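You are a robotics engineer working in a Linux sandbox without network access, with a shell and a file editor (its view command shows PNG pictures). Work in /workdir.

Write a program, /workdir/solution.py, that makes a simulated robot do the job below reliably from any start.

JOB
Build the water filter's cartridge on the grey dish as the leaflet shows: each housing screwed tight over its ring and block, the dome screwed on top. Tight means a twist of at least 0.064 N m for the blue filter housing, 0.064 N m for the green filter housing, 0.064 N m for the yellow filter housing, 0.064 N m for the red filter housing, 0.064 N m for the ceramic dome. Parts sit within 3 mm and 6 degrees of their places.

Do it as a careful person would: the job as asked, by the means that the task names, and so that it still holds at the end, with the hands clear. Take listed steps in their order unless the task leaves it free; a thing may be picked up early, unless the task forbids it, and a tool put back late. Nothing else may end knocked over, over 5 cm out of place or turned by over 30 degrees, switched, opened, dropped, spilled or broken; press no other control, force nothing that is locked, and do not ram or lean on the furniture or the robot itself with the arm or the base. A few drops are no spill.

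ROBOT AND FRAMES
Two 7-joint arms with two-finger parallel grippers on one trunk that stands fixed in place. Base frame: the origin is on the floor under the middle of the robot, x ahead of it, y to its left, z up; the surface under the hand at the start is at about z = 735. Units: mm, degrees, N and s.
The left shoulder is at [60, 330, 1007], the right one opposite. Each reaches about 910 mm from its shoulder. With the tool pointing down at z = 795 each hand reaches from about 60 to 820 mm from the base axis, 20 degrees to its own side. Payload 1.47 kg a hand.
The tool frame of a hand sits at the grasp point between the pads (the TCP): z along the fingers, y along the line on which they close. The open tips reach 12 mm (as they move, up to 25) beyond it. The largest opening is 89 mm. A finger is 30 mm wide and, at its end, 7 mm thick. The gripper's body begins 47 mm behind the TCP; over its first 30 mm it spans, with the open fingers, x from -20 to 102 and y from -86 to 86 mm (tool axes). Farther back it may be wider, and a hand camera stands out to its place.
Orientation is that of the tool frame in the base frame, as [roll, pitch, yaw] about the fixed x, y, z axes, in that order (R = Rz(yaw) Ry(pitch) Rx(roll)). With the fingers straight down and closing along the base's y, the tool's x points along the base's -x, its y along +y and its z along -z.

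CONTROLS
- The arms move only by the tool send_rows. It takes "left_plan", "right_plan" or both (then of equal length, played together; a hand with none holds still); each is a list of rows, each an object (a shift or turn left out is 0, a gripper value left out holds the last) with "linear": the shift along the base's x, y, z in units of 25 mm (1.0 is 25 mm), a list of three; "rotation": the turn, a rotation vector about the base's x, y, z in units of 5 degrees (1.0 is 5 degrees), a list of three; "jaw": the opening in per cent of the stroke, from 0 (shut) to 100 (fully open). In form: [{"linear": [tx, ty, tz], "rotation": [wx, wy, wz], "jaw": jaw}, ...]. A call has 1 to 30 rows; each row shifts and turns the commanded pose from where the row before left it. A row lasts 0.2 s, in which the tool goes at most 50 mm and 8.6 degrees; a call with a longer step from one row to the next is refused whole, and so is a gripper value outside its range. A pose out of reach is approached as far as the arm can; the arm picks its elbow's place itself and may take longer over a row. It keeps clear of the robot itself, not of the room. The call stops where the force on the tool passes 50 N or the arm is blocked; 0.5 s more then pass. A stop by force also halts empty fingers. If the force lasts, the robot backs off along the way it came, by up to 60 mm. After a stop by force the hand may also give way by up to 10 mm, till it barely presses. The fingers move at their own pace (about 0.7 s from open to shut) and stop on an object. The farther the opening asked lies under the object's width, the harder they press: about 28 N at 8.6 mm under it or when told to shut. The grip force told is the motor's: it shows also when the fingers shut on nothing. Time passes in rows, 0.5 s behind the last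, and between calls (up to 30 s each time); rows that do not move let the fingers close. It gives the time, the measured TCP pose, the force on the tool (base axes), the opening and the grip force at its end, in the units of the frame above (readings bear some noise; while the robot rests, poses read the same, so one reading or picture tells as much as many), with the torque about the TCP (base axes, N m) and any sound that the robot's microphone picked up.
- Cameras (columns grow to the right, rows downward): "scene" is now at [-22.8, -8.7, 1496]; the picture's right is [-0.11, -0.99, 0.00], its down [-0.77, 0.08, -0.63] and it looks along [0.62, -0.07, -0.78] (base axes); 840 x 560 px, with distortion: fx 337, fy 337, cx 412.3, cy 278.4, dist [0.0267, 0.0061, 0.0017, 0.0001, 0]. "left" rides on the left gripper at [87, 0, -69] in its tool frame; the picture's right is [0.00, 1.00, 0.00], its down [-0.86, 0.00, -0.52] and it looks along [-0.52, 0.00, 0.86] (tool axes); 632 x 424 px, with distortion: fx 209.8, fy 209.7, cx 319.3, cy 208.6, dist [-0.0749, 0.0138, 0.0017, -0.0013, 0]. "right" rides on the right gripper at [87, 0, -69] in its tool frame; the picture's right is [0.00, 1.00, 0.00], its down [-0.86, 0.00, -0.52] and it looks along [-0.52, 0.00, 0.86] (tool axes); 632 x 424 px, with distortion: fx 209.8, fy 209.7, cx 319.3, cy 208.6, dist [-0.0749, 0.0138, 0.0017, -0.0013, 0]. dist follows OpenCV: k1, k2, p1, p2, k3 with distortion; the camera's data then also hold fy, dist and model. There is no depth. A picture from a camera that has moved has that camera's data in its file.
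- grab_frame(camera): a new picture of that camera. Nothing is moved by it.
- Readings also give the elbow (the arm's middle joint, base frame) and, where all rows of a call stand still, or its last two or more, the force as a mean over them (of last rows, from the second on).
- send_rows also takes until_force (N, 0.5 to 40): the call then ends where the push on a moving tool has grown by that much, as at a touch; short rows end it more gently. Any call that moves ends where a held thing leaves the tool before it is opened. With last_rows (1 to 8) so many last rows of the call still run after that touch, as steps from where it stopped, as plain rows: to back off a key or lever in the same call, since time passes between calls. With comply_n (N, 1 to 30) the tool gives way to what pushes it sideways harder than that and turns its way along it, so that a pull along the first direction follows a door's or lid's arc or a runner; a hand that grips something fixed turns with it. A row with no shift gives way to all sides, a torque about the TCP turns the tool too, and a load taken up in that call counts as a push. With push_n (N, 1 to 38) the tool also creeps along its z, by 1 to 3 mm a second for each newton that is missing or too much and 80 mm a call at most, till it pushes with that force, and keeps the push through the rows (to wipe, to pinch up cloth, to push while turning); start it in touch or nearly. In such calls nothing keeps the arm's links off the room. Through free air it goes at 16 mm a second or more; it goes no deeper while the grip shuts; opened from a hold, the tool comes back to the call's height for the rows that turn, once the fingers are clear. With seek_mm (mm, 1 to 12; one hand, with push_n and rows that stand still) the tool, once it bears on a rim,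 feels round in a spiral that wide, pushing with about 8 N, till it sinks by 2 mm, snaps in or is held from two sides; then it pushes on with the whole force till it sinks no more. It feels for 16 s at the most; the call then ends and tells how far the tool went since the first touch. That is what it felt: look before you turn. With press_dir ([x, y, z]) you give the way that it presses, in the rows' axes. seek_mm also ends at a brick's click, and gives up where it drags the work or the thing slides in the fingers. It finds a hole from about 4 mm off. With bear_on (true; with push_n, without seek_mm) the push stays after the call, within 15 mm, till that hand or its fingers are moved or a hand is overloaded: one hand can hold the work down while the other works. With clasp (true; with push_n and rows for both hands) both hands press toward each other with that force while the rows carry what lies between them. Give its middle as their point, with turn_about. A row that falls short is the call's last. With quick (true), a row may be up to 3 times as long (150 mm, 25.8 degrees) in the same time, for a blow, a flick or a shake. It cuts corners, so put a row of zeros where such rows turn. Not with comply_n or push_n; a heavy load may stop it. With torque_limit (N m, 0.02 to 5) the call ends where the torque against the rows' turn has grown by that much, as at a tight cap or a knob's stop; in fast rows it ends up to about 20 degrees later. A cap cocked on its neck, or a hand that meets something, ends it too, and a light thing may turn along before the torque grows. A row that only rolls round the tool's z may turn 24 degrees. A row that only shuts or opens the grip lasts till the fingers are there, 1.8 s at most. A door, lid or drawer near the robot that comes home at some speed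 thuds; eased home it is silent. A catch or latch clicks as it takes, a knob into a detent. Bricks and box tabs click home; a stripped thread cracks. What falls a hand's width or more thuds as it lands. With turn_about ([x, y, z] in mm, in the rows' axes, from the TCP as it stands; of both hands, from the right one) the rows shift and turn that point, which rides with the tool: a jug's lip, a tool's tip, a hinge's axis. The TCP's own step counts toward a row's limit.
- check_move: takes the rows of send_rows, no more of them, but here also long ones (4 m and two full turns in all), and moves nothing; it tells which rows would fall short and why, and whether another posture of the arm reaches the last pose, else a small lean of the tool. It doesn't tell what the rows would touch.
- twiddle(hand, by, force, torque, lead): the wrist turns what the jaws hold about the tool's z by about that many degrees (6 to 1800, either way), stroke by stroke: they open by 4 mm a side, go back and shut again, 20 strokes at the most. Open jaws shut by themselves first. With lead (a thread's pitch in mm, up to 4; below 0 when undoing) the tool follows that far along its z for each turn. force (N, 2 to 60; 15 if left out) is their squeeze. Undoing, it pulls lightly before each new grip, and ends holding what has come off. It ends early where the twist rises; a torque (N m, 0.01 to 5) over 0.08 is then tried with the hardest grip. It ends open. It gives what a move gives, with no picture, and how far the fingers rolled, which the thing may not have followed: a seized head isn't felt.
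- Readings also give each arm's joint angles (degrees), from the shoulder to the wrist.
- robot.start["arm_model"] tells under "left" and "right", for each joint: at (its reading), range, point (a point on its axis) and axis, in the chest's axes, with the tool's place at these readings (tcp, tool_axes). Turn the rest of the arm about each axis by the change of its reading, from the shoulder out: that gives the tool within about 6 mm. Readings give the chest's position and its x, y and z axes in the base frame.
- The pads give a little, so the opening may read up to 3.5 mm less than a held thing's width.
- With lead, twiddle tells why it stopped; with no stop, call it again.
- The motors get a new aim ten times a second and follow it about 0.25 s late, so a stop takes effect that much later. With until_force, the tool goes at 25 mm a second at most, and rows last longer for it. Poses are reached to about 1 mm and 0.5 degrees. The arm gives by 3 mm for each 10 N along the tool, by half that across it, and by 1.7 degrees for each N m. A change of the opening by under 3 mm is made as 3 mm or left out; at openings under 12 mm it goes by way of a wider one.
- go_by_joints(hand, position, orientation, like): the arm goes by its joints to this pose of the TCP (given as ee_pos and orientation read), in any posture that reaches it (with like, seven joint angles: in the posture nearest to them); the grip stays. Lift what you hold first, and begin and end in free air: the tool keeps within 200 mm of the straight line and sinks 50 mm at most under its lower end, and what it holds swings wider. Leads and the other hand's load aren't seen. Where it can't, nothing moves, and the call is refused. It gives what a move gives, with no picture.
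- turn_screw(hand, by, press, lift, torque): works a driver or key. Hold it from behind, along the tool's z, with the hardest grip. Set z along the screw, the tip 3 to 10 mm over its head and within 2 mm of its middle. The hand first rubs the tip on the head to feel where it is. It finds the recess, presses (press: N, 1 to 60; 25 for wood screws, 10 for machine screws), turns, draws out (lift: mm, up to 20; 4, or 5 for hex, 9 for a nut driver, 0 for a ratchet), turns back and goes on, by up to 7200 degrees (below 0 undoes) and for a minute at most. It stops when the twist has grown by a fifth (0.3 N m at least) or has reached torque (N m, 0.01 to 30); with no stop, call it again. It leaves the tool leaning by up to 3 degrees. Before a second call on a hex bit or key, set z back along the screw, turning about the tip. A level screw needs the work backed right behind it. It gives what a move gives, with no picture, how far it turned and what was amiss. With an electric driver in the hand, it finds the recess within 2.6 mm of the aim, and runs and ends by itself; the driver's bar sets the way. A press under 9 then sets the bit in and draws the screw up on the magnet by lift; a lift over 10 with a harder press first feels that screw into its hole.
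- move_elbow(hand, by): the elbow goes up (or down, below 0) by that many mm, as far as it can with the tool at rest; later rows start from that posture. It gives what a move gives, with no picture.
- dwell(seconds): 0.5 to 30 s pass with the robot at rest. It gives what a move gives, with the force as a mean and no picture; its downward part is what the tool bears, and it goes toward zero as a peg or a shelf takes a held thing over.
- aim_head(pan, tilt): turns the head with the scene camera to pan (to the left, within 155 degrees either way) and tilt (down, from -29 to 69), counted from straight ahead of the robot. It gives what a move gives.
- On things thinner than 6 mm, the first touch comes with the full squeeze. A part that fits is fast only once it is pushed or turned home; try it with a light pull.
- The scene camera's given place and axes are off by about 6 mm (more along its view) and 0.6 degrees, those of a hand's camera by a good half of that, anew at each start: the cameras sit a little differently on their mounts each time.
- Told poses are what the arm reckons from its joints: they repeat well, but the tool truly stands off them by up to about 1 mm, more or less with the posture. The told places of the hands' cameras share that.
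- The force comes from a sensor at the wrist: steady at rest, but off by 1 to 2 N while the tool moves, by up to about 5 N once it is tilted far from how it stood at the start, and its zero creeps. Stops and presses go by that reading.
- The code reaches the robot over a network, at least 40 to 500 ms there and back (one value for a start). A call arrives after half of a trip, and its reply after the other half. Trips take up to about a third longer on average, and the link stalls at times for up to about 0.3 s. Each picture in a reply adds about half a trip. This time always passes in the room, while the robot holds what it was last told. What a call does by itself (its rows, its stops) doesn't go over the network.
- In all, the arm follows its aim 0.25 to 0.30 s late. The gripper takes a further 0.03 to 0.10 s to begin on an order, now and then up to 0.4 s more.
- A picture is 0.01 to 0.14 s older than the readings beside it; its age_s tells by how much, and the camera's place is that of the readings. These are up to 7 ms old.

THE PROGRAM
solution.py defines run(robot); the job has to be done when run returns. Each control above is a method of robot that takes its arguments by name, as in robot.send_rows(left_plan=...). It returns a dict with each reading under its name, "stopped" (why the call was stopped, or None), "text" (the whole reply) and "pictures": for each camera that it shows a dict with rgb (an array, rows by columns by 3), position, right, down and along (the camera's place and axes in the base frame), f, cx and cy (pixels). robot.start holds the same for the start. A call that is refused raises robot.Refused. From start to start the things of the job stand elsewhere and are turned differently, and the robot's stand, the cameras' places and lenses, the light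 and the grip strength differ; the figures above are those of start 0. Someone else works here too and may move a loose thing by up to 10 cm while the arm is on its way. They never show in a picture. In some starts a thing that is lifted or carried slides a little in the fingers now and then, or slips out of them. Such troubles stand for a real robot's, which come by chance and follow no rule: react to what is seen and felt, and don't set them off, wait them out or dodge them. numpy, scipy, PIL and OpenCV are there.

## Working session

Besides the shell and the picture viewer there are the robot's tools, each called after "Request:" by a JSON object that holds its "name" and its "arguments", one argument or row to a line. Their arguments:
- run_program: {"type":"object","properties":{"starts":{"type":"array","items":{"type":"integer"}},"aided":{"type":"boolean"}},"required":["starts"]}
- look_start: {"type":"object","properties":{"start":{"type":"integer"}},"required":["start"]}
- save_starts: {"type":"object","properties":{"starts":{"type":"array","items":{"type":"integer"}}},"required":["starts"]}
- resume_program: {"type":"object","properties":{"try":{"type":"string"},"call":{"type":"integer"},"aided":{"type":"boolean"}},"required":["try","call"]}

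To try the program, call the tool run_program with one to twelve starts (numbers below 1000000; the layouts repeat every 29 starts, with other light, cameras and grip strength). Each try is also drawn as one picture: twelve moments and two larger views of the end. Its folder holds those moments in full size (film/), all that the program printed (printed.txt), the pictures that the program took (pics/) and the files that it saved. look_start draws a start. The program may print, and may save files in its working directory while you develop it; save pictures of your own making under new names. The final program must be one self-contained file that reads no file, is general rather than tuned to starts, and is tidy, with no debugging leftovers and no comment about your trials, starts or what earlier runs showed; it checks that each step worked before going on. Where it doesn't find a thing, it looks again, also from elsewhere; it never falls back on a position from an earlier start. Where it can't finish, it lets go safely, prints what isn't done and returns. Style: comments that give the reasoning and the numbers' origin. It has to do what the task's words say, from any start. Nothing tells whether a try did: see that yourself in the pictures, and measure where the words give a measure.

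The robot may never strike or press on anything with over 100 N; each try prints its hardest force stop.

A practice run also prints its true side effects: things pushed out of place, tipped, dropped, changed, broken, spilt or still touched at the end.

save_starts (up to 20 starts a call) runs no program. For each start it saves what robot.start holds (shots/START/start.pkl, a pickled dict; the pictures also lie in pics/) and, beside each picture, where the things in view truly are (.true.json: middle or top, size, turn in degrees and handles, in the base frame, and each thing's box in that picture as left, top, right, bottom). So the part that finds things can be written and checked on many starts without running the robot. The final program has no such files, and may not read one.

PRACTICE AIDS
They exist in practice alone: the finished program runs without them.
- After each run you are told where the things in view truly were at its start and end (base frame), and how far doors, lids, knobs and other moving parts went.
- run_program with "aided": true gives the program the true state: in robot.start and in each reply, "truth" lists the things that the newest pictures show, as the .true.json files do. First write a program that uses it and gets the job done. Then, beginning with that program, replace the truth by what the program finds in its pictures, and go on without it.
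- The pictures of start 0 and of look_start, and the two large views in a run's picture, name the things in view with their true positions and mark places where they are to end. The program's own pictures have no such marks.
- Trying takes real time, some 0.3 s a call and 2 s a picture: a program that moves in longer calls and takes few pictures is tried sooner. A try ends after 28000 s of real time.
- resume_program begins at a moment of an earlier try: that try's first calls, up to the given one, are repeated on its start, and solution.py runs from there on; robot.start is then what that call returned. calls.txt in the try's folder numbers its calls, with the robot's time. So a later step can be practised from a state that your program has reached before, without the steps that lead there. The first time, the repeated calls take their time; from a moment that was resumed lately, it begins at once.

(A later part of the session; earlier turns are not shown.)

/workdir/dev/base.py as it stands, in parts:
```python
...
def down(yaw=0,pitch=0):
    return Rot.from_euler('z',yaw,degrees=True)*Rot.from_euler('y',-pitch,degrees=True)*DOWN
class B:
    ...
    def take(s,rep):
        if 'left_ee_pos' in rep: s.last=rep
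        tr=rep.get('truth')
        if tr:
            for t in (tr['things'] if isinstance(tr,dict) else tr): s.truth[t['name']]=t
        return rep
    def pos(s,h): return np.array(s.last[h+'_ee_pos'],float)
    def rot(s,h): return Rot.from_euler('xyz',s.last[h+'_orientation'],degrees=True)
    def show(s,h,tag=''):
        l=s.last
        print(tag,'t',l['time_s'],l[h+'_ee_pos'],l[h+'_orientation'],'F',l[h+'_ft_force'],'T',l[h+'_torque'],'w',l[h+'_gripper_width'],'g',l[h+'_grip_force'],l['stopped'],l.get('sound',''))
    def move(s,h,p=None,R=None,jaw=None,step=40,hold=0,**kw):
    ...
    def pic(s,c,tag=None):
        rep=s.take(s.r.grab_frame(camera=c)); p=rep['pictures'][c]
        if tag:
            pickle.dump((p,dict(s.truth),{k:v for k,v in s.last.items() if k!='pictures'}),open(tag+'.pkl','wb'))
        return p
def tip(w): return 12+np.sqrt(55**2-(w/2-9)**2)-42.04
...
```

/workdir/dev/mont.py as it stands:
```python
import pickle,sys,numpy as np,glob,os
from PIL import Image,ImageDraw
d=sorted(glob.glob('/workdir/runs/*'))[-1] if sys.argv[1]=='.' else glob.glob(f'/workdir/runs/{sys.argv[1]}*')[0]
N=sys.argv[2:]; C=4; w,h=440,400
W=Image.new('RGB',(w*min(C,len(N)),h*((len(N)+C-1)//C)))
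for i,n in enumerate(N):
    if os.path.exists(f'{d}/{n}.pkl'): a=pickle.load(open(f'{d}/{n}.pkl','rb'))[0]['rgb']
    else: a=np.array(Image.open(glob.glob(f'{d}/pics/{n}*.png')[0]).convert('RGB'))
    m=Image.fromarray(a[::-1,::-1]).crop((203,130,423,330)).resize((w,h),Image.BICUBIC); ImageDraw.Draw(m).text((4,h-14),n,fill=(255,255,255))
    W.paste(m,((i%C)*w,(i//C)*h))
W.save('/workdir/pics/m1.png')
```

View /workdir/pics/m1.png

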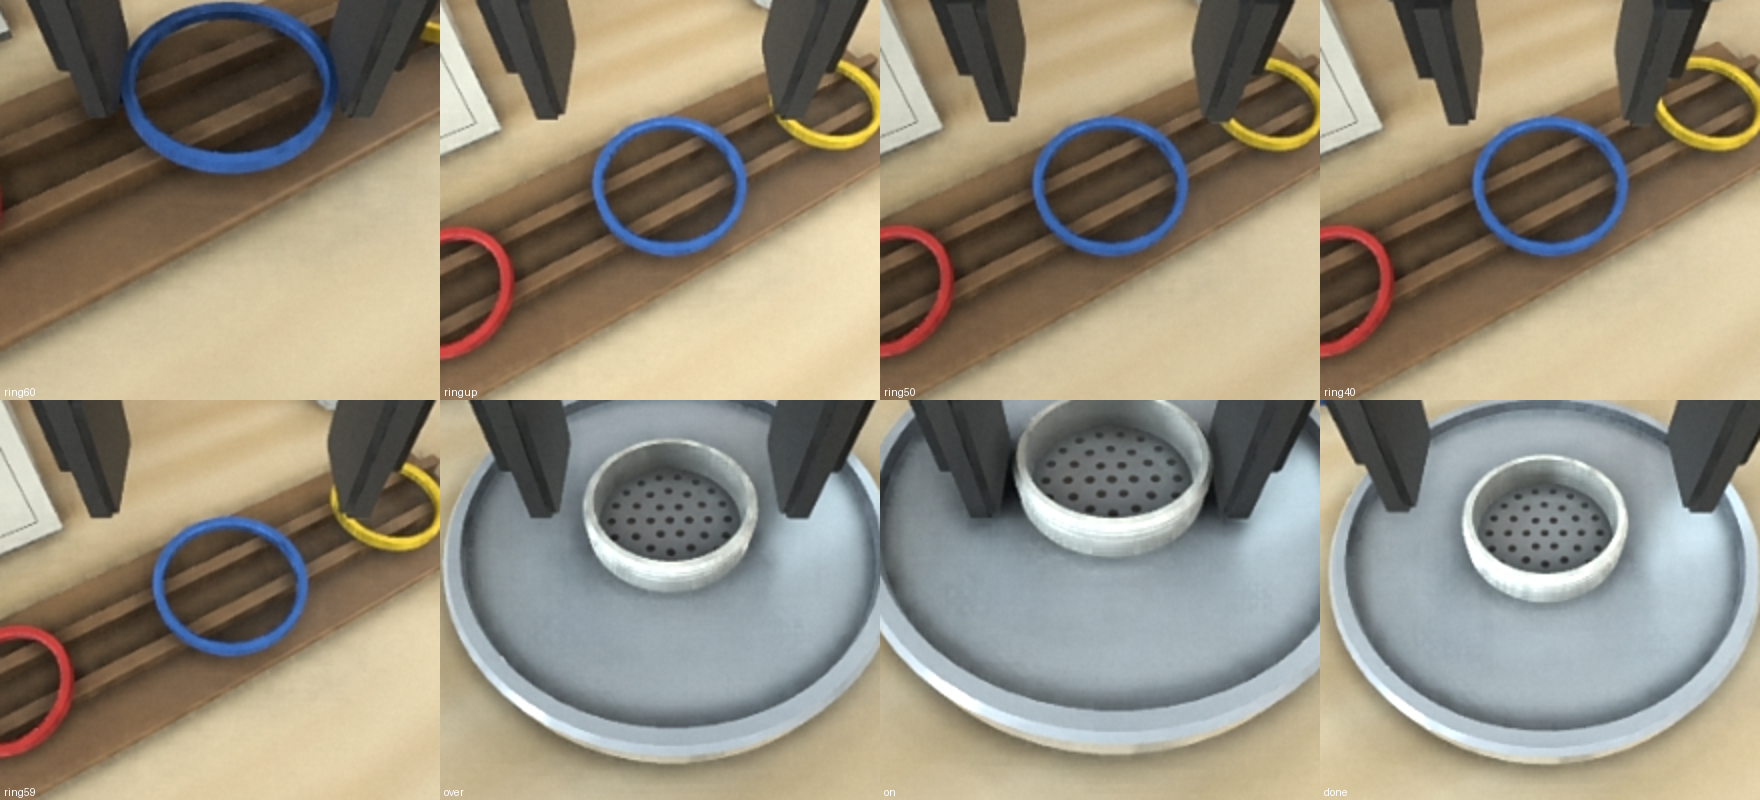

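```bash
cd /workdir; sed -n 49,52p $(ls -d runs/* | tail -1)/printed.txt | cut -c1-150; cd runs/006*; python3 -c "
import pickle,numpy as np
from PIL import Image
W=Image.new('RGB',(900*2,500*2))
for i,n in enumerate(['ring63','ring60','ring57','on']):
    p=pickle.load(open(n+'.pkl','rb'))[0]
    W.paste(Image.fromarray(p['rgb'][::-1,::-1]).crop((228,120,408,220)).resize((900,500),Image.BICUBIC),((i%2)*900,(i//2)*500))
W.save('/workdir/pics/m2.png')
"
```

```text
jaw63 t 39.6 [728.4, -255.4, 771.9] [180.0, 0.0, 149.9] F [-0.1, -0.2, 0.0] T [0.03, -0.01, 0.01] w 62.6 g 0.1 None 
jaw60 t 40.4 [728.4, -255.4, 771.9] [180.0, 0.0, 149.9] F [0.0, -0.2, 0.1] T [0.02, -0.01, 0.01] w 60.5 g 1.3 None 
jaw57 t 41.4 [728.5, -255.4, 772.2] [180.0, 0.1, 149.9] F [0.0, 0.0, 0.8] T [0.0, -0.01, 0.0] w 56.9 g 1.4 None 
 t 42.9 [729.5, -255.1, 829.1] [180.0, 0.0, 149.9] F [-0.1, -0.1, -0.2] T [0.02, -0.01, 0.01] w 56.5 g 0.0 None 
```

View /workdir/pics/m2.png

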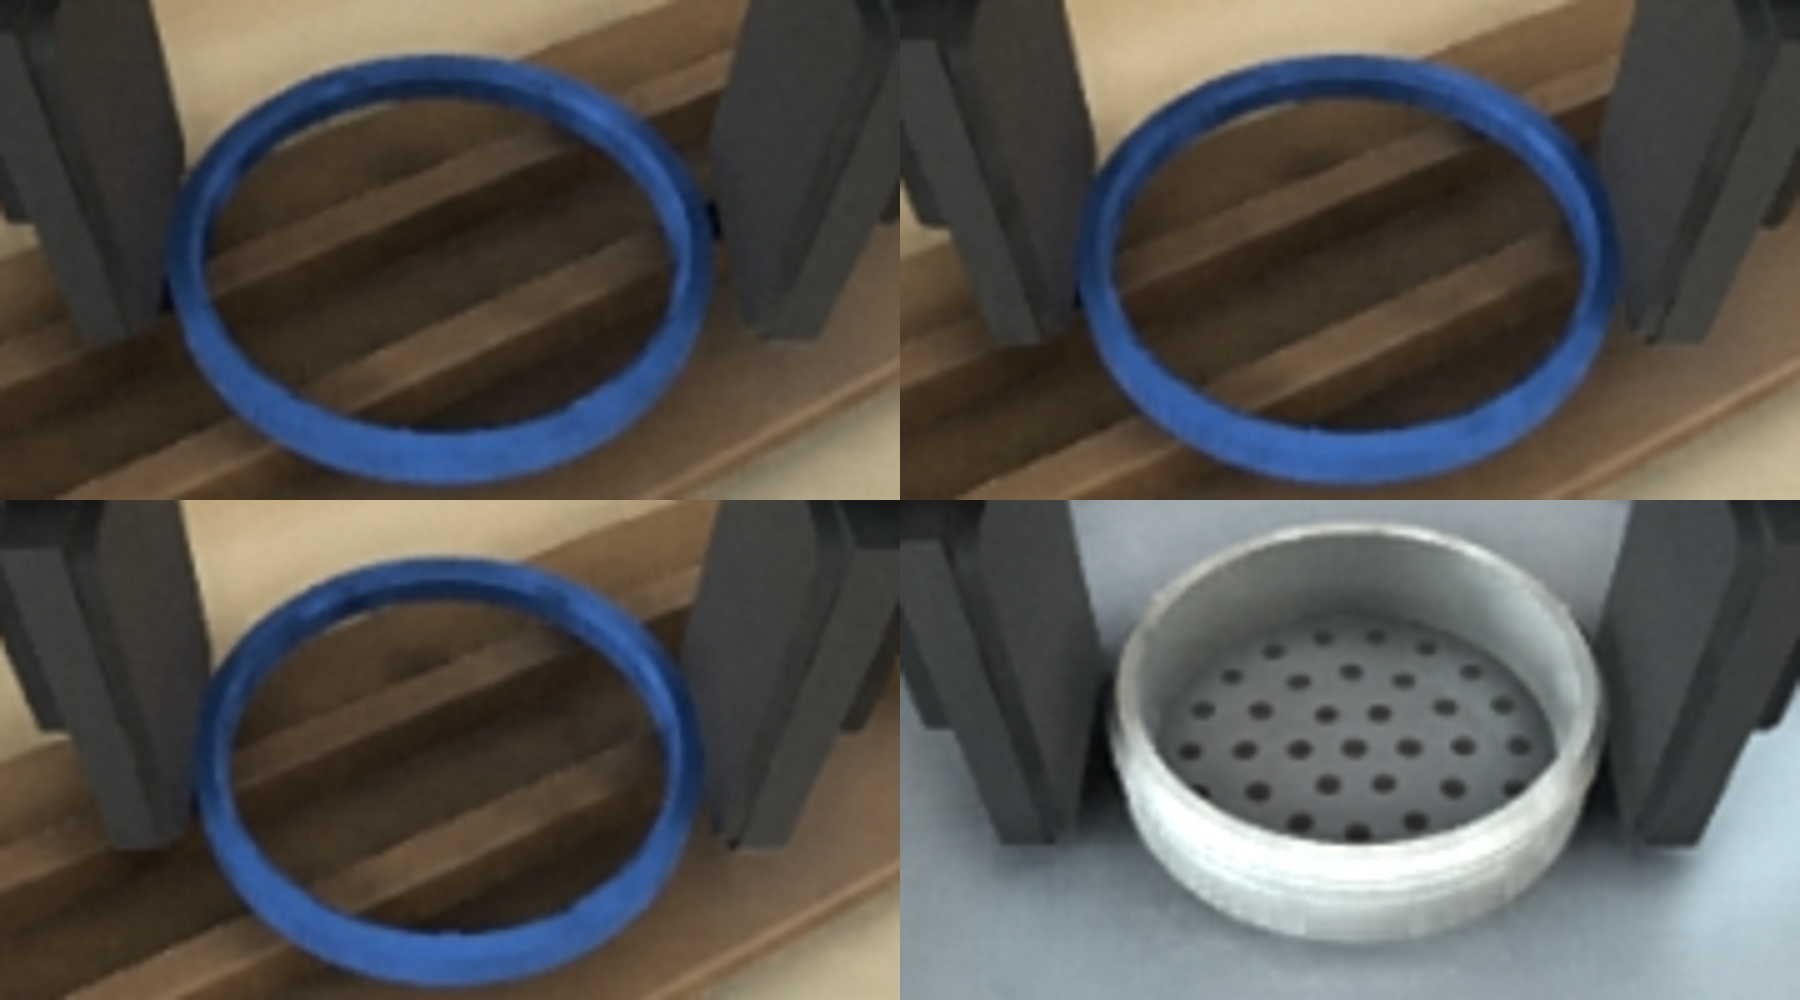

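```bash
cd /workdir; cat >> dev/base.py <<'E'
class A:
    def __init__(s,b,h): s.b=b; s.h=h; s.sync()
    def sync(s): s.p=s.b.pos(s.h); s.R=s.b.rot(s.h)
    def joints(s,p,yaw,pitch=0):
        joints(s.b,s.h,p,yaw,pitch); s.p=np.array(p,float); s.R=down(yaw,pitch)
    def rows(s,r,tag=None,**kw):
        rep=s.b.take(s.b.r.send_rows(**{s.h+'_plan':r},**kw))
        if tag: s.b.show(s.h,tag)
        return rep
    def move(s,p=None,R=None,step=30,w=None,tag=None,rstep=8,**kw):
        p=s.p if p is None else np.array(p,float); R=s.R if R is None else R
        d=p-s.p; v=np.degrees((R*s.R.inv()).as_rotvec()); n=int(max(1,np.ceil(np.linalg.norm(d)/step),np.ceil(np.linalg.norm(v)/rstep)))
        row={'linear':list(d/n/25),'rotation':list(v/n/5)}
        if w is not None: row['jaw']=min(100,w/.89)
        rep=s.rows([row]*n,tag,**kw)
        if rep['stopped']:
            u=d/max(np.linalg.norm(d),1e-9); p=s.p+u*((s.b.pos(s.h)-s.p)@u)
        s.p=p; s.R=R; return rep
    def z(s,z,**kw): return s.move([s.p[0],s.p[1],z],**kw)
    def jaw(s,w,tag=None): return s.rows([{'jaw':min(100,w/.89)}],tag)
def tr(b,*ns):
    for n in ns:
        t=b.truth[n]; print('   TRUE',n,t['centre'],t['size'],'yaw',t['yaw'],'tilt',t['tilt'],t['foot_top_z'])
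E
python3 - <<'E'
s=open('/workdir/dev/base.py').read()
s=s.replace("l['stopped'],l.get('sound','')","(l['stopped'] or '')[:110],{k:v for k,v in l.items() if k not in s.r.start and 'allow' not in k and k!='truth'} or ''")
open('/workdir/dev/base.py','w').write(s)
E
cat dev/base.py > solution.py; cat >> solution.py <<'E'
def run(robot):
    b=B(robot); h='right'; a=A(b,h); L=A(b,'left'); n='blue sealing ring'
    L.joints([350,520,950],90)
    a.joints([729,-255,850],-90)
    a.z(790,w=70)
    for depth,w in ((4,60),(2,60),(0,60),(-1,60),(2,57),(2,52),(3,59.5)):
        c=b.truth[n]['centre']; z=749-depth+tip(w)
        a.move([c[0],c[1],z],step=8); a.jaw(w,f'{depth} {w}')
        a.z(z+8,step=4,tag='up'); b.pic(h,f'r{depth}_{w}'); tr(b,n)
        if w==59.5: break
        a.z(z,step=4); a.jaw(70)
    a.z(820,step=15); a.move([521,17,820],step=25); a.z(792,tag='over')
    b.pic(h,'over'); tr(b,n)
    for z in (786,783,780,777,774):
        a.z(z,step=1,tag='down'); b.pic(h,f'd{z}'); tr(b,n)
    a.jaw(70); a.z(800); b.pic(h,'done'); tr(b,n)
E
```

```text
(no output)
```

Request:
{"name": "run_program", "arguments": {
  "starts": [0],
  "aided": true
}}

```text
start 0: the program ran to its end; ended at 57 s after 60 calls; force stops 0; side effects: none; picture: runs/007_start0/film.png
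truly, at the start (base frame, mm): filter dish middle [521.0, 17.0, 749.0], turned -179.0 degrees; blue sealing ring middle [729.0, -255.0, 751.0], turned -90.0 degrees; mineral stone block middle [516.0, -167.0, 747.0], turned -7.0 degrees; green sealing ring middle [729.0, -80.0, 751.0], turned -90.0 degrees; coral sand block middle [818.0, -388.0, 747.0], turned -86.0 degrees; yellow sealing ring middle [729.0, -340.0, 751.0], turned -90.0 degrees; carbon block middle [696.0, -426.0, 747.0], turned -15.0 degrees; red sealing ring middle [729.0, -165.0, 751.0], turned -90.0 degrees; resin block middle [463.0, -297.0, 747.0], turned -24.0 degrees; blue filter housing middle [681.0, 52.0, 754.0], turned 41.0 degrees; green filter housing middle [689.0, 158.0, 754.0], turned 2.0 degrees; yellow filter housing middle [661.0, 296.0, 754.0], turned -82.0 degrees; red filter housing middle [509.0, 223.0, 754.0], turned -100.0 degrees; ceramic dome middle [604.0, -197.0, 756.0], turned -65.0 degrees
truly, at the end (base frame, mm): filter dish middle [521.0, 17.0, 749.0], turned -179.0 degrees; blue sealing ring middle [728.0, -255.0, 751.0], turned -90.0 degrees; mineral stone block middle [516.0, -167.0, 747.0], turned -7.0 degrees; green sealing ring middle [730.0, -80.0, 751.0], turned -90.0 degrees; coral sand block middle [818.0, -388.0, 747.0], turned -86.0 degrees; yellow sealing ring middle [730.0, -340.0, 751.0], turned -90.0 degrees; carbon block middle [696.0, -426.0, 747.0], turned -15.0 degrees; red sealing ring middle [730.0, -165.0, 751.0], turned -90.0 degrees; resin block middle [463.0, -297.0, 747.0], turned -24.0 degrees; blue filter housing middle [681.0, 52.0, 754.0], turned 41.0 degrees; green filter housing middle [689.0, 158.0, 754.0], turned 2.0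 degrees; yellow filter housing middle [661.0, 296.0, 754.0], turned -82.0 degrees; red filter housing middle [509.0, 223.0, 754.0], turned -100.0 degrees; ceramic dome middle [554.0, -253.0, 756.0], turned -72.0 degrees; wooden drainer middle [730.0, -210.0, 742.0], turned -90.0 degrees; leaflet middle [896.0, 5.0, 868.0], turned -90.0 degrees
 768.2] [180.0, 0.0, 90.1] F [0.1, 0.0, 0.1] T [0.0, 0.01, 0.01] w 57.2 g 0.8  {'left_mean force': [-0.13, 0.19, 0.12], 'right_mean force': [0.13, -0.06, 0.18]}
up t 31.7 [729.2, -255.0, 776.3] [180.0, 0.0, 90.1] F [-0.1, -0.1, 0.0] T [0.01, 0.0, 0.0] w 57.2 g 0.8  
   TRUE blue sealing ring [729.0, -255.0, 755.0] [61.0, 61.0, 5.0] yaw -90.0 tilt 0 [752.0, 757.0]
2 52 t 36.0 [729.2, -255.0, 769.0] [-179.9, 0.0, 90.1] F [-0.2, -0.4, 1.6] T [0.05, 0.0, 0.0] w 51.8 g 0.5  {'left_mean force': [-0.14, 0.17, 0.12], 'right_mean force': [0.12, -0.25, 0.59]}
up t 37.0 [729.0, -255.0, 777.6] [-179.9, 0.0, 90.1] F [0.1, -0.1, -0.1] T [0.02, 0.02, -0.01] w 51.8 g 1.4  
   TRUE blue sealing ring [729.0, -255.0, 755.0] [61.0, 61.0, 5.0] yaw -90.0 tilt 0 [752.0, 757.0]
3 59.5 t 41.3 [728.7, -255.0, 766.4] [-179.8, 0.0, 90.1] F [-0.1, -0.1, 0.0] T [0.0, 0.0, 0.0] w 60.1 g 0.8  {'left_mean force': [-0.14, 0.21, 0.13], 'right_mean force': [-0.07, -0.1, 0.18]}
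up t 42.3 [729.1, -255.3, 775.2] [-179.8, 0.0, 90.1] F [-0.1, -0.3, 0.1] T [0.05, -0.01, -0.01] w 59.8 g 0.6  
   TRUE blue sealing ring [729.0, -255.0, 760.0] [61.0, 61.0, 5.0] yaw -90.0 tilt 0 [758.0, 763.0]
over t 48.0 [520.4, 16.6, 791.3] [-179.9, 0.0, 90.1] F [-0.3, -0.3, -0.2] T [0.03, -0.03, 0.0] w 59.8 g 0.1  
   TRUE blue sealing ring [728.0, -255.0, 751.0] [61.0, 61.0, 5.0] yaw -90.0 tilt 0 [749.0, 754.0]
down t 49.9 [520.6, 16.9, 785.6] [180.0, 0.0, 90.1] F [0.0, -0.2, 0.2] T [0.03, 0.0, 0.01] w 59.8 g 0.0  
   TRUE blue sealing ring [728.0, -255.0, 751.0] [61.0, 61.0, 5.0] yaw -90.0 tilt 0 [749.0, 754.0]
down t 51.1 [520.9, 16.9, 783.3] [180.0, 0.0, 90.1] F [-0.1, -0.1, 0.2] T [0.02, 0.0, 0.0] w 59.8 g 0.0  
   TRUE blue sealing ring [728.0, -255.0, 751.0] [61.0, 61.0, 5.0] yaw -90.0 tilt 0 [749.0, 754.0]
down t 52.3 [520.3, 16.7, 779.9] [180.0, 0.0, 90.1] F [-0.1, -0.3, 0.2] T [0.04, -0.01, 0.0] w 59.8 g 0.1  
   TRUE blue sealing ring [728.0, -255.0, 751.0] [61.0, 61.0, 5.0] yaw -90.0 tilt 0 [749.0, 754.0]
down t 53.6 [520.6, 17.0, 777.3] [180.0, 0.0, 90.1] F [0.0, -0.3, 0.2] T [0.04, 0.0, 0.01] w 59.8 g 0.0  
   TRUE blue sealing ring [728.0, -255.0, 751.0] [61.0, 61.0, 5.0] yaw -90.0 tilt 0 [749.0, 754.0]
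down t 54.8 [520.6, 16.9, 774.1] [180.0, 0.0, 90.1] F [0.0, -0.1, 0.2] T [0.01, 0.0, 0.0] w 59.8 g 0.0  
   TRUE blue sealing ring [728.0, -255.0, 751.0] [61.0, 61.0, 5.0] yaw -90.0 tilt 0 [749.0, 754.0]
   TRUE blue sealing ring [728.0, -255.0, 751.0] [61.0, 61.0, 5.0] yaw -90.0 tilt 0 [749.0, 754.0]
```

```bash
cd /workdir; cat $(ls -d runs/* | tail -1)/printed.txt | head -24| cut -c1-150; python3 dev/mont.py . r2_52 over d786 d783 d780 d777 d774 done
```

```text
joints [ -33.  -23.    0.  142.    0.   61. -123.] [-33.8, -22.9, 0.4, 142.4, 0.3, 60.5, -123.6]
joints [  6.  48.   0.  66.  -0.  66. -84.] [5.5, 47.9, 1.5, 65.9, -1.1, 66.2, -83.2]
4 60 t 10.6 [729.1, -254.8, 765.7] [180.0, -0.1, 90.1] F [-0.1, 0.0, 0.3] T [-0.01, -0.03, 0.01] w 60.5 g 0.7  {'left_mean force': [-0.12, 0.06, 0.02]
up t 11.5 [728.8, -254.7, 773.3] [-179.9, -0.1, 90.1] F [-0.3, -0.2, -0.3] T [0.03, -0.03, 0.0] w 60.1 g 0.3  
   TRUE blue sealing ring [729.0, -255.0, 760.0] [61.0, 61.0, 5.0] yaw -90.0 tilt 0 [757.0, 762.0]
2 60 t 15.2 [729.0, -254.9, 767.8] [-179.9, 0.0, 90.1] F [-0.2, -0.2, -0.2] T [0.04, -0.02, 0.01] w 60.5 g 0.1  {'left_mean force': [-0.1, 0.13, 0.02]
up t 16.2 [729.1, -254.7, 775.7] [-179.9, 0.0, 90.1] F [-0.1, -0.1, 0.0] T [0.01, -0.02, -0.01] w 60.5 g 0.7  
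   TRUE blue sealing ring [729.0, -255.0, 755.0] [61.0, 61.0, 5.0] yaw -90.0 tilt 1 [752.0, 758.0]
0 60 t 19.9 [729.0, -255.0, 769.4] [-179.9, 0.0, 90.1] F [-0.1, -0.2, 0.1] T [0.02, -0.02, 0.01] w 60.8 g 1.2  {'left_mean force': [-0.16, 0.17, 0.06]
up t 20.9 [729.1, -255.1, 778.1] [-179.9, 0.0, 90.1] F [0.1, -0.1, -0.1] T [0.02, 0.01, 0.0] w 60.8 g 0.6  
   TRUE blue sealing ring [729.0, -255.0, 759.0] [61.0, 61.0, 5.0] yaw -90.0 tilt 0 [757.0, 762.0]
-1 60 t 24.6 [728.9, -254.8, 771.0] [180.0, 0.0, 90.1] F [-0.2, -0.1, 0.0] T [0.02, -0.02, -0.01] w 60.1 g 1.2  {'left_mean force': [-0.17, 0.17, 0.06
up t 25.5 [729.1, -255.3, 778.4] [180.0, 0.0, 90.1] F [0.0, -0.1, 0.0] T [0.01, 0.0, 0.0] w 59.8 g 0.1  
   TRUE blue sealing ring [729.0, -255.0, 751.0] [61.0, 61.0, 5.0] yaw -90.0 tilt 0 [749.0, 754.0]
2 57 t 30.8 [728.9, -254.9, 768.2] [180.0, 0.0, 90.1] F [0.1, 0.0, 0.1] T [0.0, 0.01, 0.01] w 57.2 g 0.8  {'left_mean force': [-0.13, 0.19, 0.12], 'ri
up t 31.7 [729.2, -255.0, 776.3] [180.0, 0.0, 90.1] F [-0.1, -0.1, 0.0] T [0.01, 0.0, 0.0] w 57.2 g 0.8  
   TRUE blue sealing ring [729.0, -255.0, 755.0] [61.0, 61.0, 5.0] yaw -90.0 tilt 0 [752.0, 757.0]
2 52 t 36.0 [729.2, -255.0, 769.0] [-179.9, 0.0, 90.1] F [-0.2, -0.4, 1.6] T [0.05, 0.0, 0.0] w 51.8 g 0.5  {'left_mean force': [-0.14, 0.17, 0.12], '
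up t 37.0 [729.0, -255.0, 777.6] [-179.9, 0.0, 90.1] F [0.1, -0.1, -0.1] T [0.02, 0.02, -0.01] w 51.8 g 1.4  
   TRUE blue sealing ring [729.0, -255.0, 755.0] [61.0, 61.0, 5.0] yaw -90.0 tilt 0 [752.0, 757.0]
3 59.5 t 41.3 [728.7, -255.0, 766.4] [-179.8, 0.0, 90.1] F [-0.1, -0.1, 0.0] T [0.0, 0.0, 0.0] w 60.1 g 0.8  {'left_mean force': [-0.14, 0.21, 0.13], 
up t 42.3 [729.1, -255.3, 775.2] [-179.8, 0.0, 90.1] F [-0.1, -0.3, 0.1] T [0.05, -0.01, -0.01] w 59.8 g 0.6  
   TRUE blue sealing ring [729.0, -255.0, 760.0] [61.0, 61.0, 5.0] yaw -90.0 tilt 0 [758.0, 763.0]
over t 48.0 [520.4, 16.6, 791.3] [-179.9, 0.0, 90.1] F [-0.3, -0.3, -0.2] T [0.03, -0.03, 0.0] w 59.8 g 0.1  
```

View /workdir/pics/m1.png

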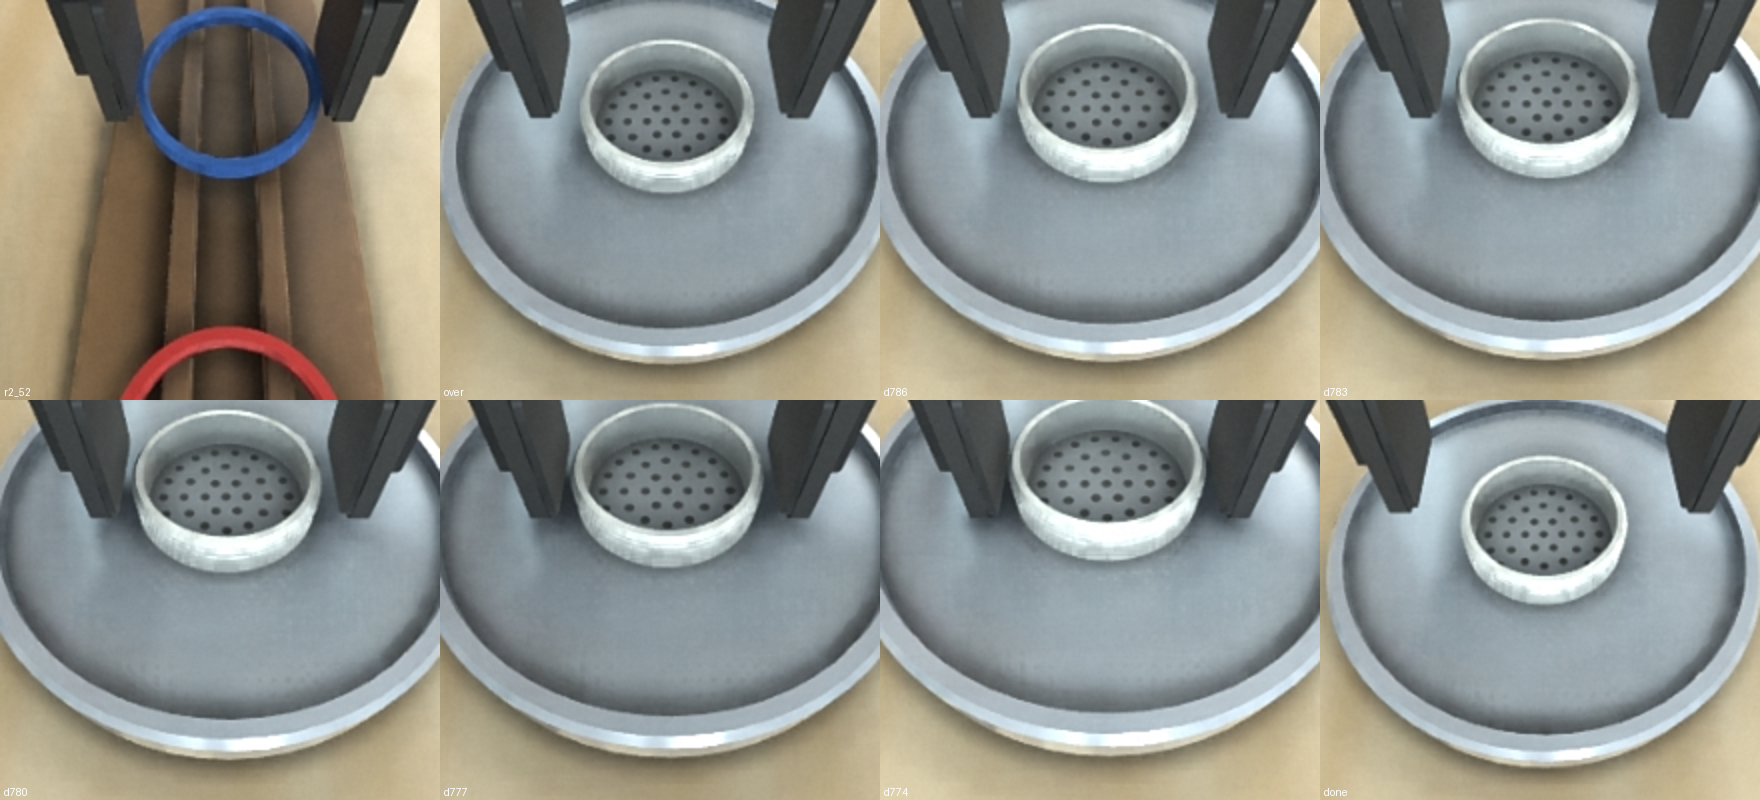

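```bash
cd /workdir; sed -i "s/'allow' not in k/'allow' not in k and 'mean' not in k/" dev/base.py; cat dev/base.py > solution.py; cat >> solution.py <<'E'
def run(robot):
    b=B(robot); h='right'; a=A(b,h); L=A(b,'left'); n='blue sealing ring'
    L.joints([350,520,950],90)
    a.joints([729,-255,850],-90)
    a.z(790,w=70); b.pic(h)
    def rel():
        t=b.truth[n]; return f"{t['foot_top_z'][0]-(b.pos(h)[2]-tip(b.last['right_gripper_width'])):5.1f}/{t['tilt']}/g{b.last['right_grip_force']}{'!' if b.last['stopped'] else ''}"
    for depth,w,step in ((4,60,1),(4,60,4),(4,60,15),(2,60,1),(2,60,4),(2,60,15),(0,60,1),(0,60,4),(6,60,1),(6,60,4),(6,60,15),(4,56,1),(4,56,4),(4,56,15),(4,45,15),(4,30,15)):
        c=b.truth[n]['centre']; z=749-depth+tip(w)
        a.move([c[0],c[1],z],step=8); a.jaw(w); o=[rel()]
        a.z(z+15,step=step); o.append(rel())
        if b.last['stopped']: print(b.last['stopped'])
        b.take(robot.dwell(seconds=3)); o.append(rel())
        a.z(z+30,step=step); o.append(rel())
        a.z(z+10,step=step); o.append(rel())
        print(depth,w,step,b.last['right_gripper_width'],*o)
        if w<50: b.pic(h,f'w{w}')
        a.z(z+1,step=4); a.jaw(70)
E
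```

```text
(no output)
```

Request:
{"name": "run_program", "arguments": {
  "starts": [3,10],
  "aided": true
}}

```text
start 3: the program ran to its end; ended at 239 s after 134 calls; force stops 0; side effects: fc seal0 is still touched; picture: runs/008_start3/film.png
truly, at the start (base frame, mm): filter dish middle [601.0, -34.0, 749.0], turned -94.0 degrees; blue sealing ring middle [729.0, -255.0, 751.0], turned -90.0 degrees; mineral stone block middle [621.0, -341.0, 747.0], turned 94.0 degrees; green sealing ring middle [729.0, -80.0, 751.0], turned -90.0 degrees; coral sand block middle [483.0, -267.0, 747.0], turned -35.0 degrees; yellow sealing ring middle [729.0, -340.0, 751.0], turned -90.0 degrees; carbon block middle [462.0, -150.0, 747.0], turned 63.0 degrees; red sealing ring middle [729.0, -165.0, 751.0], turned -90.0 degrees; resin block middle [405.0, -262.0, 747.0], turned 93.0 degrees; blue filter housing middle [425.0, -20.0, 754.0], turned -115.0 degrees; green filter housing middle [377.0, 267.0, 754.0], turned 151.0 degrees; yellow filter housing middle [542.0, 384.0, 754.0], turned 53.0 degrees; red filter housing middle [524.0, 197.0, 754.0], turned 8.0 degrees; ceramic dome middle [603.0, -188.0, 756.0], turned -111.0 degrees; wooden drainer middle [729.0, -210.0, 742.0], turned -90.0 degrees
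truly, at the end (base frame, mm): filter dish middle [601.0, -34.0, 749.0], turned -94.0 degrees; blue sealing ring middle [716.0, -255.0, 751.0], turned -94.0 degrees; mineral stone block middle [621.0, -341.0, 747.0], turned 94.0 degrees; green sealing ring middle [728.0, -80.0, 751.0], turned -90.0 degrees; coral sand block middle [483.0, -267.0, 747.0], turned -35.0 degrees; yellow sealing ring middle [726.0, -340.0, 751.0], turned -90.0 degrees; carbon block middle [462.0, -150.0, 747.0], turned 63.0 degrees; red sealing ring middle [727.0, -165.0, 751.0], turned -90.0 degrees; resin block middle [405.0, -262.0, 747.0], turned 93.0 degrees; blue filter housing middle [425.0, -20.0, 754.0], turned -115.0 degrees; green filter housing middle [377.0, 267.0, 754.0], turned 151.0 degrees; yellow filter housing middle [542.0, 384.0, 754.0], turned 53.0 degrees; red filter housing middle [524.0, 197.0, 754.0], turned 8.0 degrees; ceramic dome middle [603.0, -188.0, 756.0], turned -111.0 degrees; wooden drainer middle [727.0, -210.0, 742.0], turned -90.0 degrees; leaflet middle [888.0, -20.0, 868.0], turned -90.0 degrees
joints [ -33.  -23.    0.  142.   -0.   61. -123.] [-33.8, -22.9, 0.3, 142.3, 0.2, 60.6, -123.5]
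joints [  6.  48.   0.  66.  -0.  66. -84.] [5.7, 47.8, 1.1, 66.0, -0.6, 66.1, -83.4]
4 60 1 60.1   3.4/0/g0.1   4.2/0/g0.4   3.4/0/g0.5   3.5/0/g0.6   4.0/0/g0.7
4 60 4 60.5   3.9/0/g0.5   3.8/0/g0.9   3.5/0/g0.8   3.4/0/g0.4   4.3/0/g0.1
4 60 15 60.9   3.7/0/g1.2   3.7/0/g0.7   3.7/0/g0.6   3.3/0/g0.6   4.0/0/g0.2
2 60 1 59.6   1.3/0/g0.2 -13.5/0/g0.0 -13.4/0/g0.1 -28.6/0/g0.0  -8.2/0/g0.1
2 60 4 59.6   1.9/0/g0.9 -13.6/0/g0.0 -13.3/0/g0.0 -28.8/0/g0.1  -8.7/0/g0.0
2 60 15 59.6   1.4/0/g1.3  -1.3/0/g0.5 -13.7/0/g0.0 -27.7/0/g0.0  -9.0/0/g0.0
0 60 1 59.6  -0.9/0/g0.0 -16.0/0/g0.0 -15.6/0/g0.0 -30.9/0/g0.1 -10.6/0/g0.2
0 60 4 60.1  -0.7/0/g0.9 -16.2/0/g0.0 -15.9/0/g0.1 -31.4/0/g0.1 -10.8/0/g0.1
6 60 1 60.5   4.5/0/g0.3   4.6/0/g0.6   4.9/0/g0.6   4.3/0/g0.3   4.6/0/g0.9
6 60 4 60.9   4.4/0/g0.4   4.7/0/g1.3   4.6/0/g1.4   4.1/0/g0.4   4.1/0/g0.7
6 60 15 59.6   4.5/0/g0.7   4.2/0/g0.7   4.4/0/g0.8  -1.3/1/g0.3  -5.4/0/g0.0
4 56 1 55.6   1.9/0/g0.2 -13.0/0/g0.0 -12.7/0/g0.1 -28.5/0/g0.0  -7.4/0/g0.1
4 56 4 55.6   1.8/0/g0.7 -13.2/0/g0.0 -12.7/0/g0.1 -28.3/0/g0.0  -7.9/0/g0.1
4 56 15 55.6   2.0/0/g0.8  -2.0/1/g0.7 -12.9/0/g0.0 -28.5/0/g0.0  -7.8/0/g0.1
4 45 15 44.7   2.0/0/g1.2 -13.4/0/g0.2 -13.1/0/g0.0 -27.2/0/g0.0  -8.5/0/g0.1
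4 30 15 29.6  -5.7/33/g0.3 -12.2/0/g0.0 -12.6/0/g0.0 -27.6/0/g0.1  -8.3/0/g0.0

start 10: the program ran to its end; ended at 244 s after 134 calls; force stops 0; side effects: none; picture: runs/008_start10/film.png
truly, at the start (base frame, mm): filter dish middle [590.0, -47.0, 749.0], turned -90.0 degrees; blue sealing ring middle [729.0, -255.0, 751.0], turned -90.0 degrees; mineral stone block middle [574.0, -321.0, 747.0], turned -120.0 degrees; green sealing ring middle [729.0, -80.0, 751.0], turned -90.0 degrees; coral sand block middle [431.0, -102.0, 747.0], turned 91.0 degrees; yellow sealing ring middle [729.0, -340.0, 751.0], turned -90.0 degrees; carbon block middle [809.0, -425.0, 747.0], turned -168.0 degrees; red sealing ring middle [729.0, -165.0, 751.0], turned -90.0 degrees; resin block middle [611.0, -216.0, 747.0], turned 81.0 degrees; blue filter housing middle [703.0, 171.0, 754.0], turned 170.0 degrees; green filter housing middle [457.0, 20.0, 754.0], turned 173.0 degrees; yellow filter housing middle [587.0, 261.0, 754.0], turned 122.0 degrees; red filter housing middle [548.0, 107.0, 754.0], turned 38.0 degrees; ceramic dome middle [710.0, 34.0, 756.0], turned 155.0 degrees
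truly, at the end (base frame, mm): filter dish middle [590.0, -47.0, 749.0], turned -90.0 degrees; blue sealing ring middle [731.0, -255.0, 751.0], turned -90.0 degrees; mineral stone block middle [574.0, -321.0, 747.0], turned -120.0 degrees; green sealing ring middle [730.0, -80.0, 751.0], turned -90.0 degrees; coral sand block middle [431.0, -102.0, 747.0], turned 91.0 degrees; yellow sealing ring middle [730.0, -340.0, 751.0], turned -90.0 degrees; carbon block middle [809.0, -425.0, 747.0], turned -168.0 degrees; red sealing ring middle [730.0, -165.0, 751.0], turned -90.0 degrees; resin block middle [611.0, -216.0, 747.0], turned 81.0 degrees; blue filter housing middle [703.0, 171.0, 754.0], turned 170.0 degrees; green filter housing middle [457.0, 20.0, 754.0], turned 173.0 degrees; yellow filter housing middle [587.0, 261.0, 754.0], turned 122.0 degrees; red filter housing middle [548.0, 107.0, 754.0], turned 38.0 degrees; ceramic dome middle [710.0, 34.0, 756.0], turned 155.0 degrees; wooden drainer middle [730.0, -210.0, 742.0], turned -90.0 degrees; leaflet middle [878.0, -7.0, 868.0], turned -89.0 degrees
joints [ -33.  -23.    0.  142.    0.   61. -123.] [-33.8, -22.8, 0.2, 142.1, 0.3, 60.9, -123.7]
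joints [  6.  48.   0.  66.  -0.  66. -84.] [6.0, 48.0, 0.6, 65.9, -0.4, 66.1, -83.3]
4 60 1 60.4   3.8/0/g0.3   3.4/0/g1.0   3.4/0/g0.3   4.1/0/g0.4   3.6/0/g0.9
4 60 4 60.4   4.3/0/g0.5   4.8/0/g0.7   4.2/0/g0.9   4.5/0/g0.6   4.8/0/g0.3
4 60 15 60.8   3.6/0/g1.1   3.6/0/g1.3   3.6/0/g0.3   3.9/0/g1.0   3.5/0/g0.3
2 60 1 59.5   1.7/0/g0.6 -13.1/0/g0.0 -13.0/0/g0.0 -28.5/0/g0.0  -8.1/0/g0.0
2 60 4 59.5   2.1/0/g0.5 -13.7/0/g0.0 -13.3/0/g0.0 -27.9/0/g0.0  -8.1/0/g0.1
2 60 15 59.5   1.5/0/g0.9  -0.3/0/g0.6 -13.3/0/g0.0 -28.7/0/g0.1  -8.6/0/g0.1
0 60 1 59.5  -1.3/0/g0.4 -15.8/0/g0.0 -15.6/0/g0.1 -30.9/0/g0.1 -10.6/0/g0.2
0 60 4 59.5  -0.2/0/g0.5 -16.6/0/g0.1 -16.2/0/g0.1 -31.0/0/g0.0 -11.3/0/g0.1
6 60 1 60.4   4.6/0/g0.8   4.9/0/g0.7   4.1/0/g0.3   4.3/0/g0.2   4.8/0/g0.7
6 60 4 60.4   5.3/0/g0.7   5.4/0/g0.8   4.8/0/g0.7   4.5/0/g0.5   5.0/0/g0.9
6 60 15 59.5   4.4/0/g0.5   4.2/0/g0.3   3.8/0/g0.4  -1.2/0/g1.4  -5.5/0/g0.1
4 56 1 55.6   2.2/0/g0.3 -12.5/0/g0.1 -12.3/0/g0.1 -27.6/0/g0.0  -7.9/0/g0.1
4 56 4 55.6   2.6/0/g0.5  -3.1/0/g0.7 -12.7/0/g0.0 -27.8/0/g0.0  -8.2/0/g0.0
4 56 15 55.6   1.5/0/g1.2  -1.6/0/g1.6 -12.7/0/g0.0 -27.7/0/g0.0  -8.0/0/g0.0
4 45 15 44.9   1.8/0/g1.4 -13.4/0/g0.0 -13.0/0/g0.1 -27.4/0/g0.0  -8.4/0/g0.0
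4 30 15 30.8   1.1/0/g3.6   1.0/0/g2.5   1.1/0/g2.8   0.6/0/g2.7   1.1/0/g2.4
```

```bash
cd /workdir; cat dev/base.py > solution.py; cat >> solution.py <<'E'
def run(robot):
    b=B(robot); h='right'; a=A(b,h); L=A(b,'left'); n='blue sealing ring'
    L.joints([350,520,950],90)
    a.joints([729,-255,850],-90)
    a.z(790,w=22); b.pic(h)
    def rel():
        t=b.truth[n]; return f"{t['foot_top_z'][0]-(b.pos(h)[2]-tip(b.last['right_gripper_width'])):5.1f}/dx{t['centre'][0]-b.pos(h)[0]:.1f}/{t['tilt']}/g{b.last['right_grip_force']}{'!' if b.last['stopped'] else ''}"
    for n,off,depth,w in (('red sealing ring',18,0,0),('red sealing ring',18,-2,0),(n,26.5,2,0),(n,26.5,-2,0),(n,26.5,-3,0),(n,26.5,-1,5),(n,26.5,-1,0)):
        c=b.truth[n]['centre']; z=749-depth+tip(8)
        a.move([c[0]-off,c[1],795],step=30); a.z(z,step=8); a.jaw(w); o=[rel()]
        a.z(z+25,step=10); o.append(rel())
        if b.last['stopped']: print(b.last['stopped'])
        b.take(robot.dwell(seconds=5)); o.append(rel())
        print(n,depth,w,b.last['right_gripper_width'],*o)
        b.pic(h,f'{n[0]}{depth}_{w}')
        if (depth,w)==(-1,0): break
        a.z(z+1,step=8); a.jaw(22); a.z(795)
    a.z(820,step=15); a.move([521-off,17,820],step=25); a.z(797,tag='over')
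    b.pic(h,'over'); tr(b,n)
    a.z(785,step=.5,tag='down',until_force=2); b.pic(h,'down'); tr(b,n)
    a.jaw(18,'open');tr(b,n); a.z(810); b.pic(h,'done'); tr(b,n)
E
```

```text
(no output)
```

Request:
{"name": "run_program", "arguments": {
  "starts": [0],
  "aided": true
}}

```text
start 0: the program ran to its end; ended at 121 s after 73 calls; force stops 0; side effects: none; picture: runs/009_start0/film.png
truly, at the start (base frame, mm): filter dish middle [521.0, 17.0, 749.0], turned -179.0 degrees; blue sealing ring middle [729.0, -255.0, 751.0], turned -90.0 degrees; mineral stone block middle [516.0, -167.0, 747.0], turned -7.0 degrees; green sealing ring middle [729.0, -80.0, 751.0], turned -90.0 degrees; coral sand block middle [818.0, -388.0, 747.0], turned -86.0 degrees; yellow sealing ring middle [729.0, -340.0, 751.0], turned -90.0 degrees; carbon block middle [696.0, -426.0, 747.0], turned -15.0 degrees; red sealing ring middle [729.0, -165.0, 751.0], turned -90.0 degrees; resin block middle [463.0, -297.0, 747.0], turned -24.0 degrees; blue filter housing middle [681.0, 52.0, 754.0], turned 41.0 degrees; green filter housing middle [689.0, 158.0, 754.0], turned 2.0 degrees; yellow filter housing middle [661.0, 296.0, 754.0], turned -82.0 degrees; red filter housing middle [509.0, 223.0, 754.0], turned -100.0 degrees; ceramic dome middle [604.0, -197.0, 756.0], turned -65.0 degrees
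truly, at the end (base frame, mm): filter dish middle [521.0, 17.0, 749.0], turned -179.0 degrees; blue sealing ring middle [521.0, 16.0, 753.0], turned -91.0 degrees; mineral stone block middle [516.0, -167.0, 747.0], turned -7.0 degrees; green sealing ring middle [728.0, -80.0, 751.0], turned -91.0 degrees; coral sand block middle [818.0, -388.0, 747.0], turned -86.0 degrees; yellow sealing ring middle [723.0, -340.0, 751.0], turned -91.0 degrees; carbon block middle [696.0, -426.0, 747.0], turned -15.0 degrees; red sealing ring middle [738.0, -196.0, 751.0], turned 4.0 degrees; resin block middle [463.0, -297.0, 747.0], turned -24.0 degrees; blue filter housing middle [681.0, 52.0, 754.0], turned 41.0 degrees; green filter housing middle [689.0, 158.0, 754.0], turned 2.0 degrees; yellow filter housing middle [661.0, 296.0, 754.0], turned -82.0 degrees; red filter housing middle [509.0, 223.0, 754.0], turned -100.0 degrees; ceramic dome middle [604.0, -197.0, 756.0], turned -65.0 degrees; wooden drainer middle [726.0, -210.0, 742.0], turned -91.0 degrees; leaflet middle [896.0, 5.0, 868.0], turned -90.0 degrees
joints [ -33.  -23.    0.  142.    0.   61. -123.] [-33.8, -22.9, 0.4, 142.4, 0.3, 60.5, -123.6]
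joints [  6.  48.   0.  66.  -0.  66. -84.] [5.3, 48.0, 1.8, 65.8, -1.3, 66.3, -83.1]
red sealing ring 0 0 10.1  -1.3/dx18.0/5/g27.9  -0.9/dx17.9/5/g28.0  -0.8/dx17.7/5/g28.0
red sealing ring -2 0 10.1  -1.1/dx17.9/5/g27.8  -1.0/dx18.1/5/g28.3  -0.9/dx18.0/4/g27.5
blue sealing ring 2 0 12.2  -0.1/dx23.9/1/g27.6  -0.7/dx24.3/1/g28.2  -0.4/dx24.3/1/g28.2
blue sealing ring -2 0 12.2  -1.2/dx23.7/0/g27.5  -1.5/dx24.3/0/g28.1  -1.4/dx24.4/0/g28.1
blue sealing ring -3 0 0.0  -2.6/dx23.5/0/g28.0 -12.5/dx23.6/9/g27.9 -28.1/dx18.8/0/g22.8
blue sealing ring -1 5 7.9  -0.2/dx25.8/0/g9.3  -0.3/dx26.8/0/g9.3  -0.2/dx26.8/0/g9.5
blue sealing ring -1 0 7.9  -0.2/dx26.9/1/g28.0  -0.1/dx26.1/1/g28.2  -0.9/dx26.1/1/g28.0
over t 114.9 [493.9, 17.2, 796.4] [-179.9, -0.1, 90.0] F [-0.5, -0.4, 0.4] T [0.05, -0.07, 0.01] w 7.9 g 28.3  
   TRUE blue sealing ring [520.0, 17.0, 774.0] [61.0, 61.0, 5.0] yaw -89.0 tilt 1 [771.0, 776.0]
down t 119.3 [494.1, 17.1, 788.1] [-179.9, -0.1, 90.0] F [0.1, -0.3, 0.6] T [0.03, -0.03, 0.02] w 7.9 g 27.7 stopped in row 19 (right hand): the force on the tool changed by as much as was asked; the commanded pose now  {'stopped in row 19 (right hand)': "the force on the tool changed by as much as was asked; the commanded pose now lies on the row's line, as far along as the tool got"}
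   TRUE blue sealing ring [520.0, 17.0, 766.0] [61.0, 61.0, 5.0] yaw -89.0 tilt 1 [763.0, 769.0]
open t 120.3 [494.1, 17.1, 788.0] [-179.9, -0.1, 90.0] F [-0.2, -0.3, 0.1] T [0.04, -0.03, 0.0] w 18.0 g 0.1  
   TRUE blue sealing ring [521.0, 16.0, 753.0] [61.0, 61.0, 5.0] yaw -91.0 tilt 0 [751.0, 756.0]
   TRUE blue sealing ring [521.0, 16.0, 753.0] [61.0, 61.0, 5.0] yaw -91.0 tilt 0 [751.0, 756.0]
```

```bash
cd /workdir; python3 dev/mont.py . r0_0 r-2_0 b2_0 b-2_0 b-1_0 over down done
```

```text
(no output)
```

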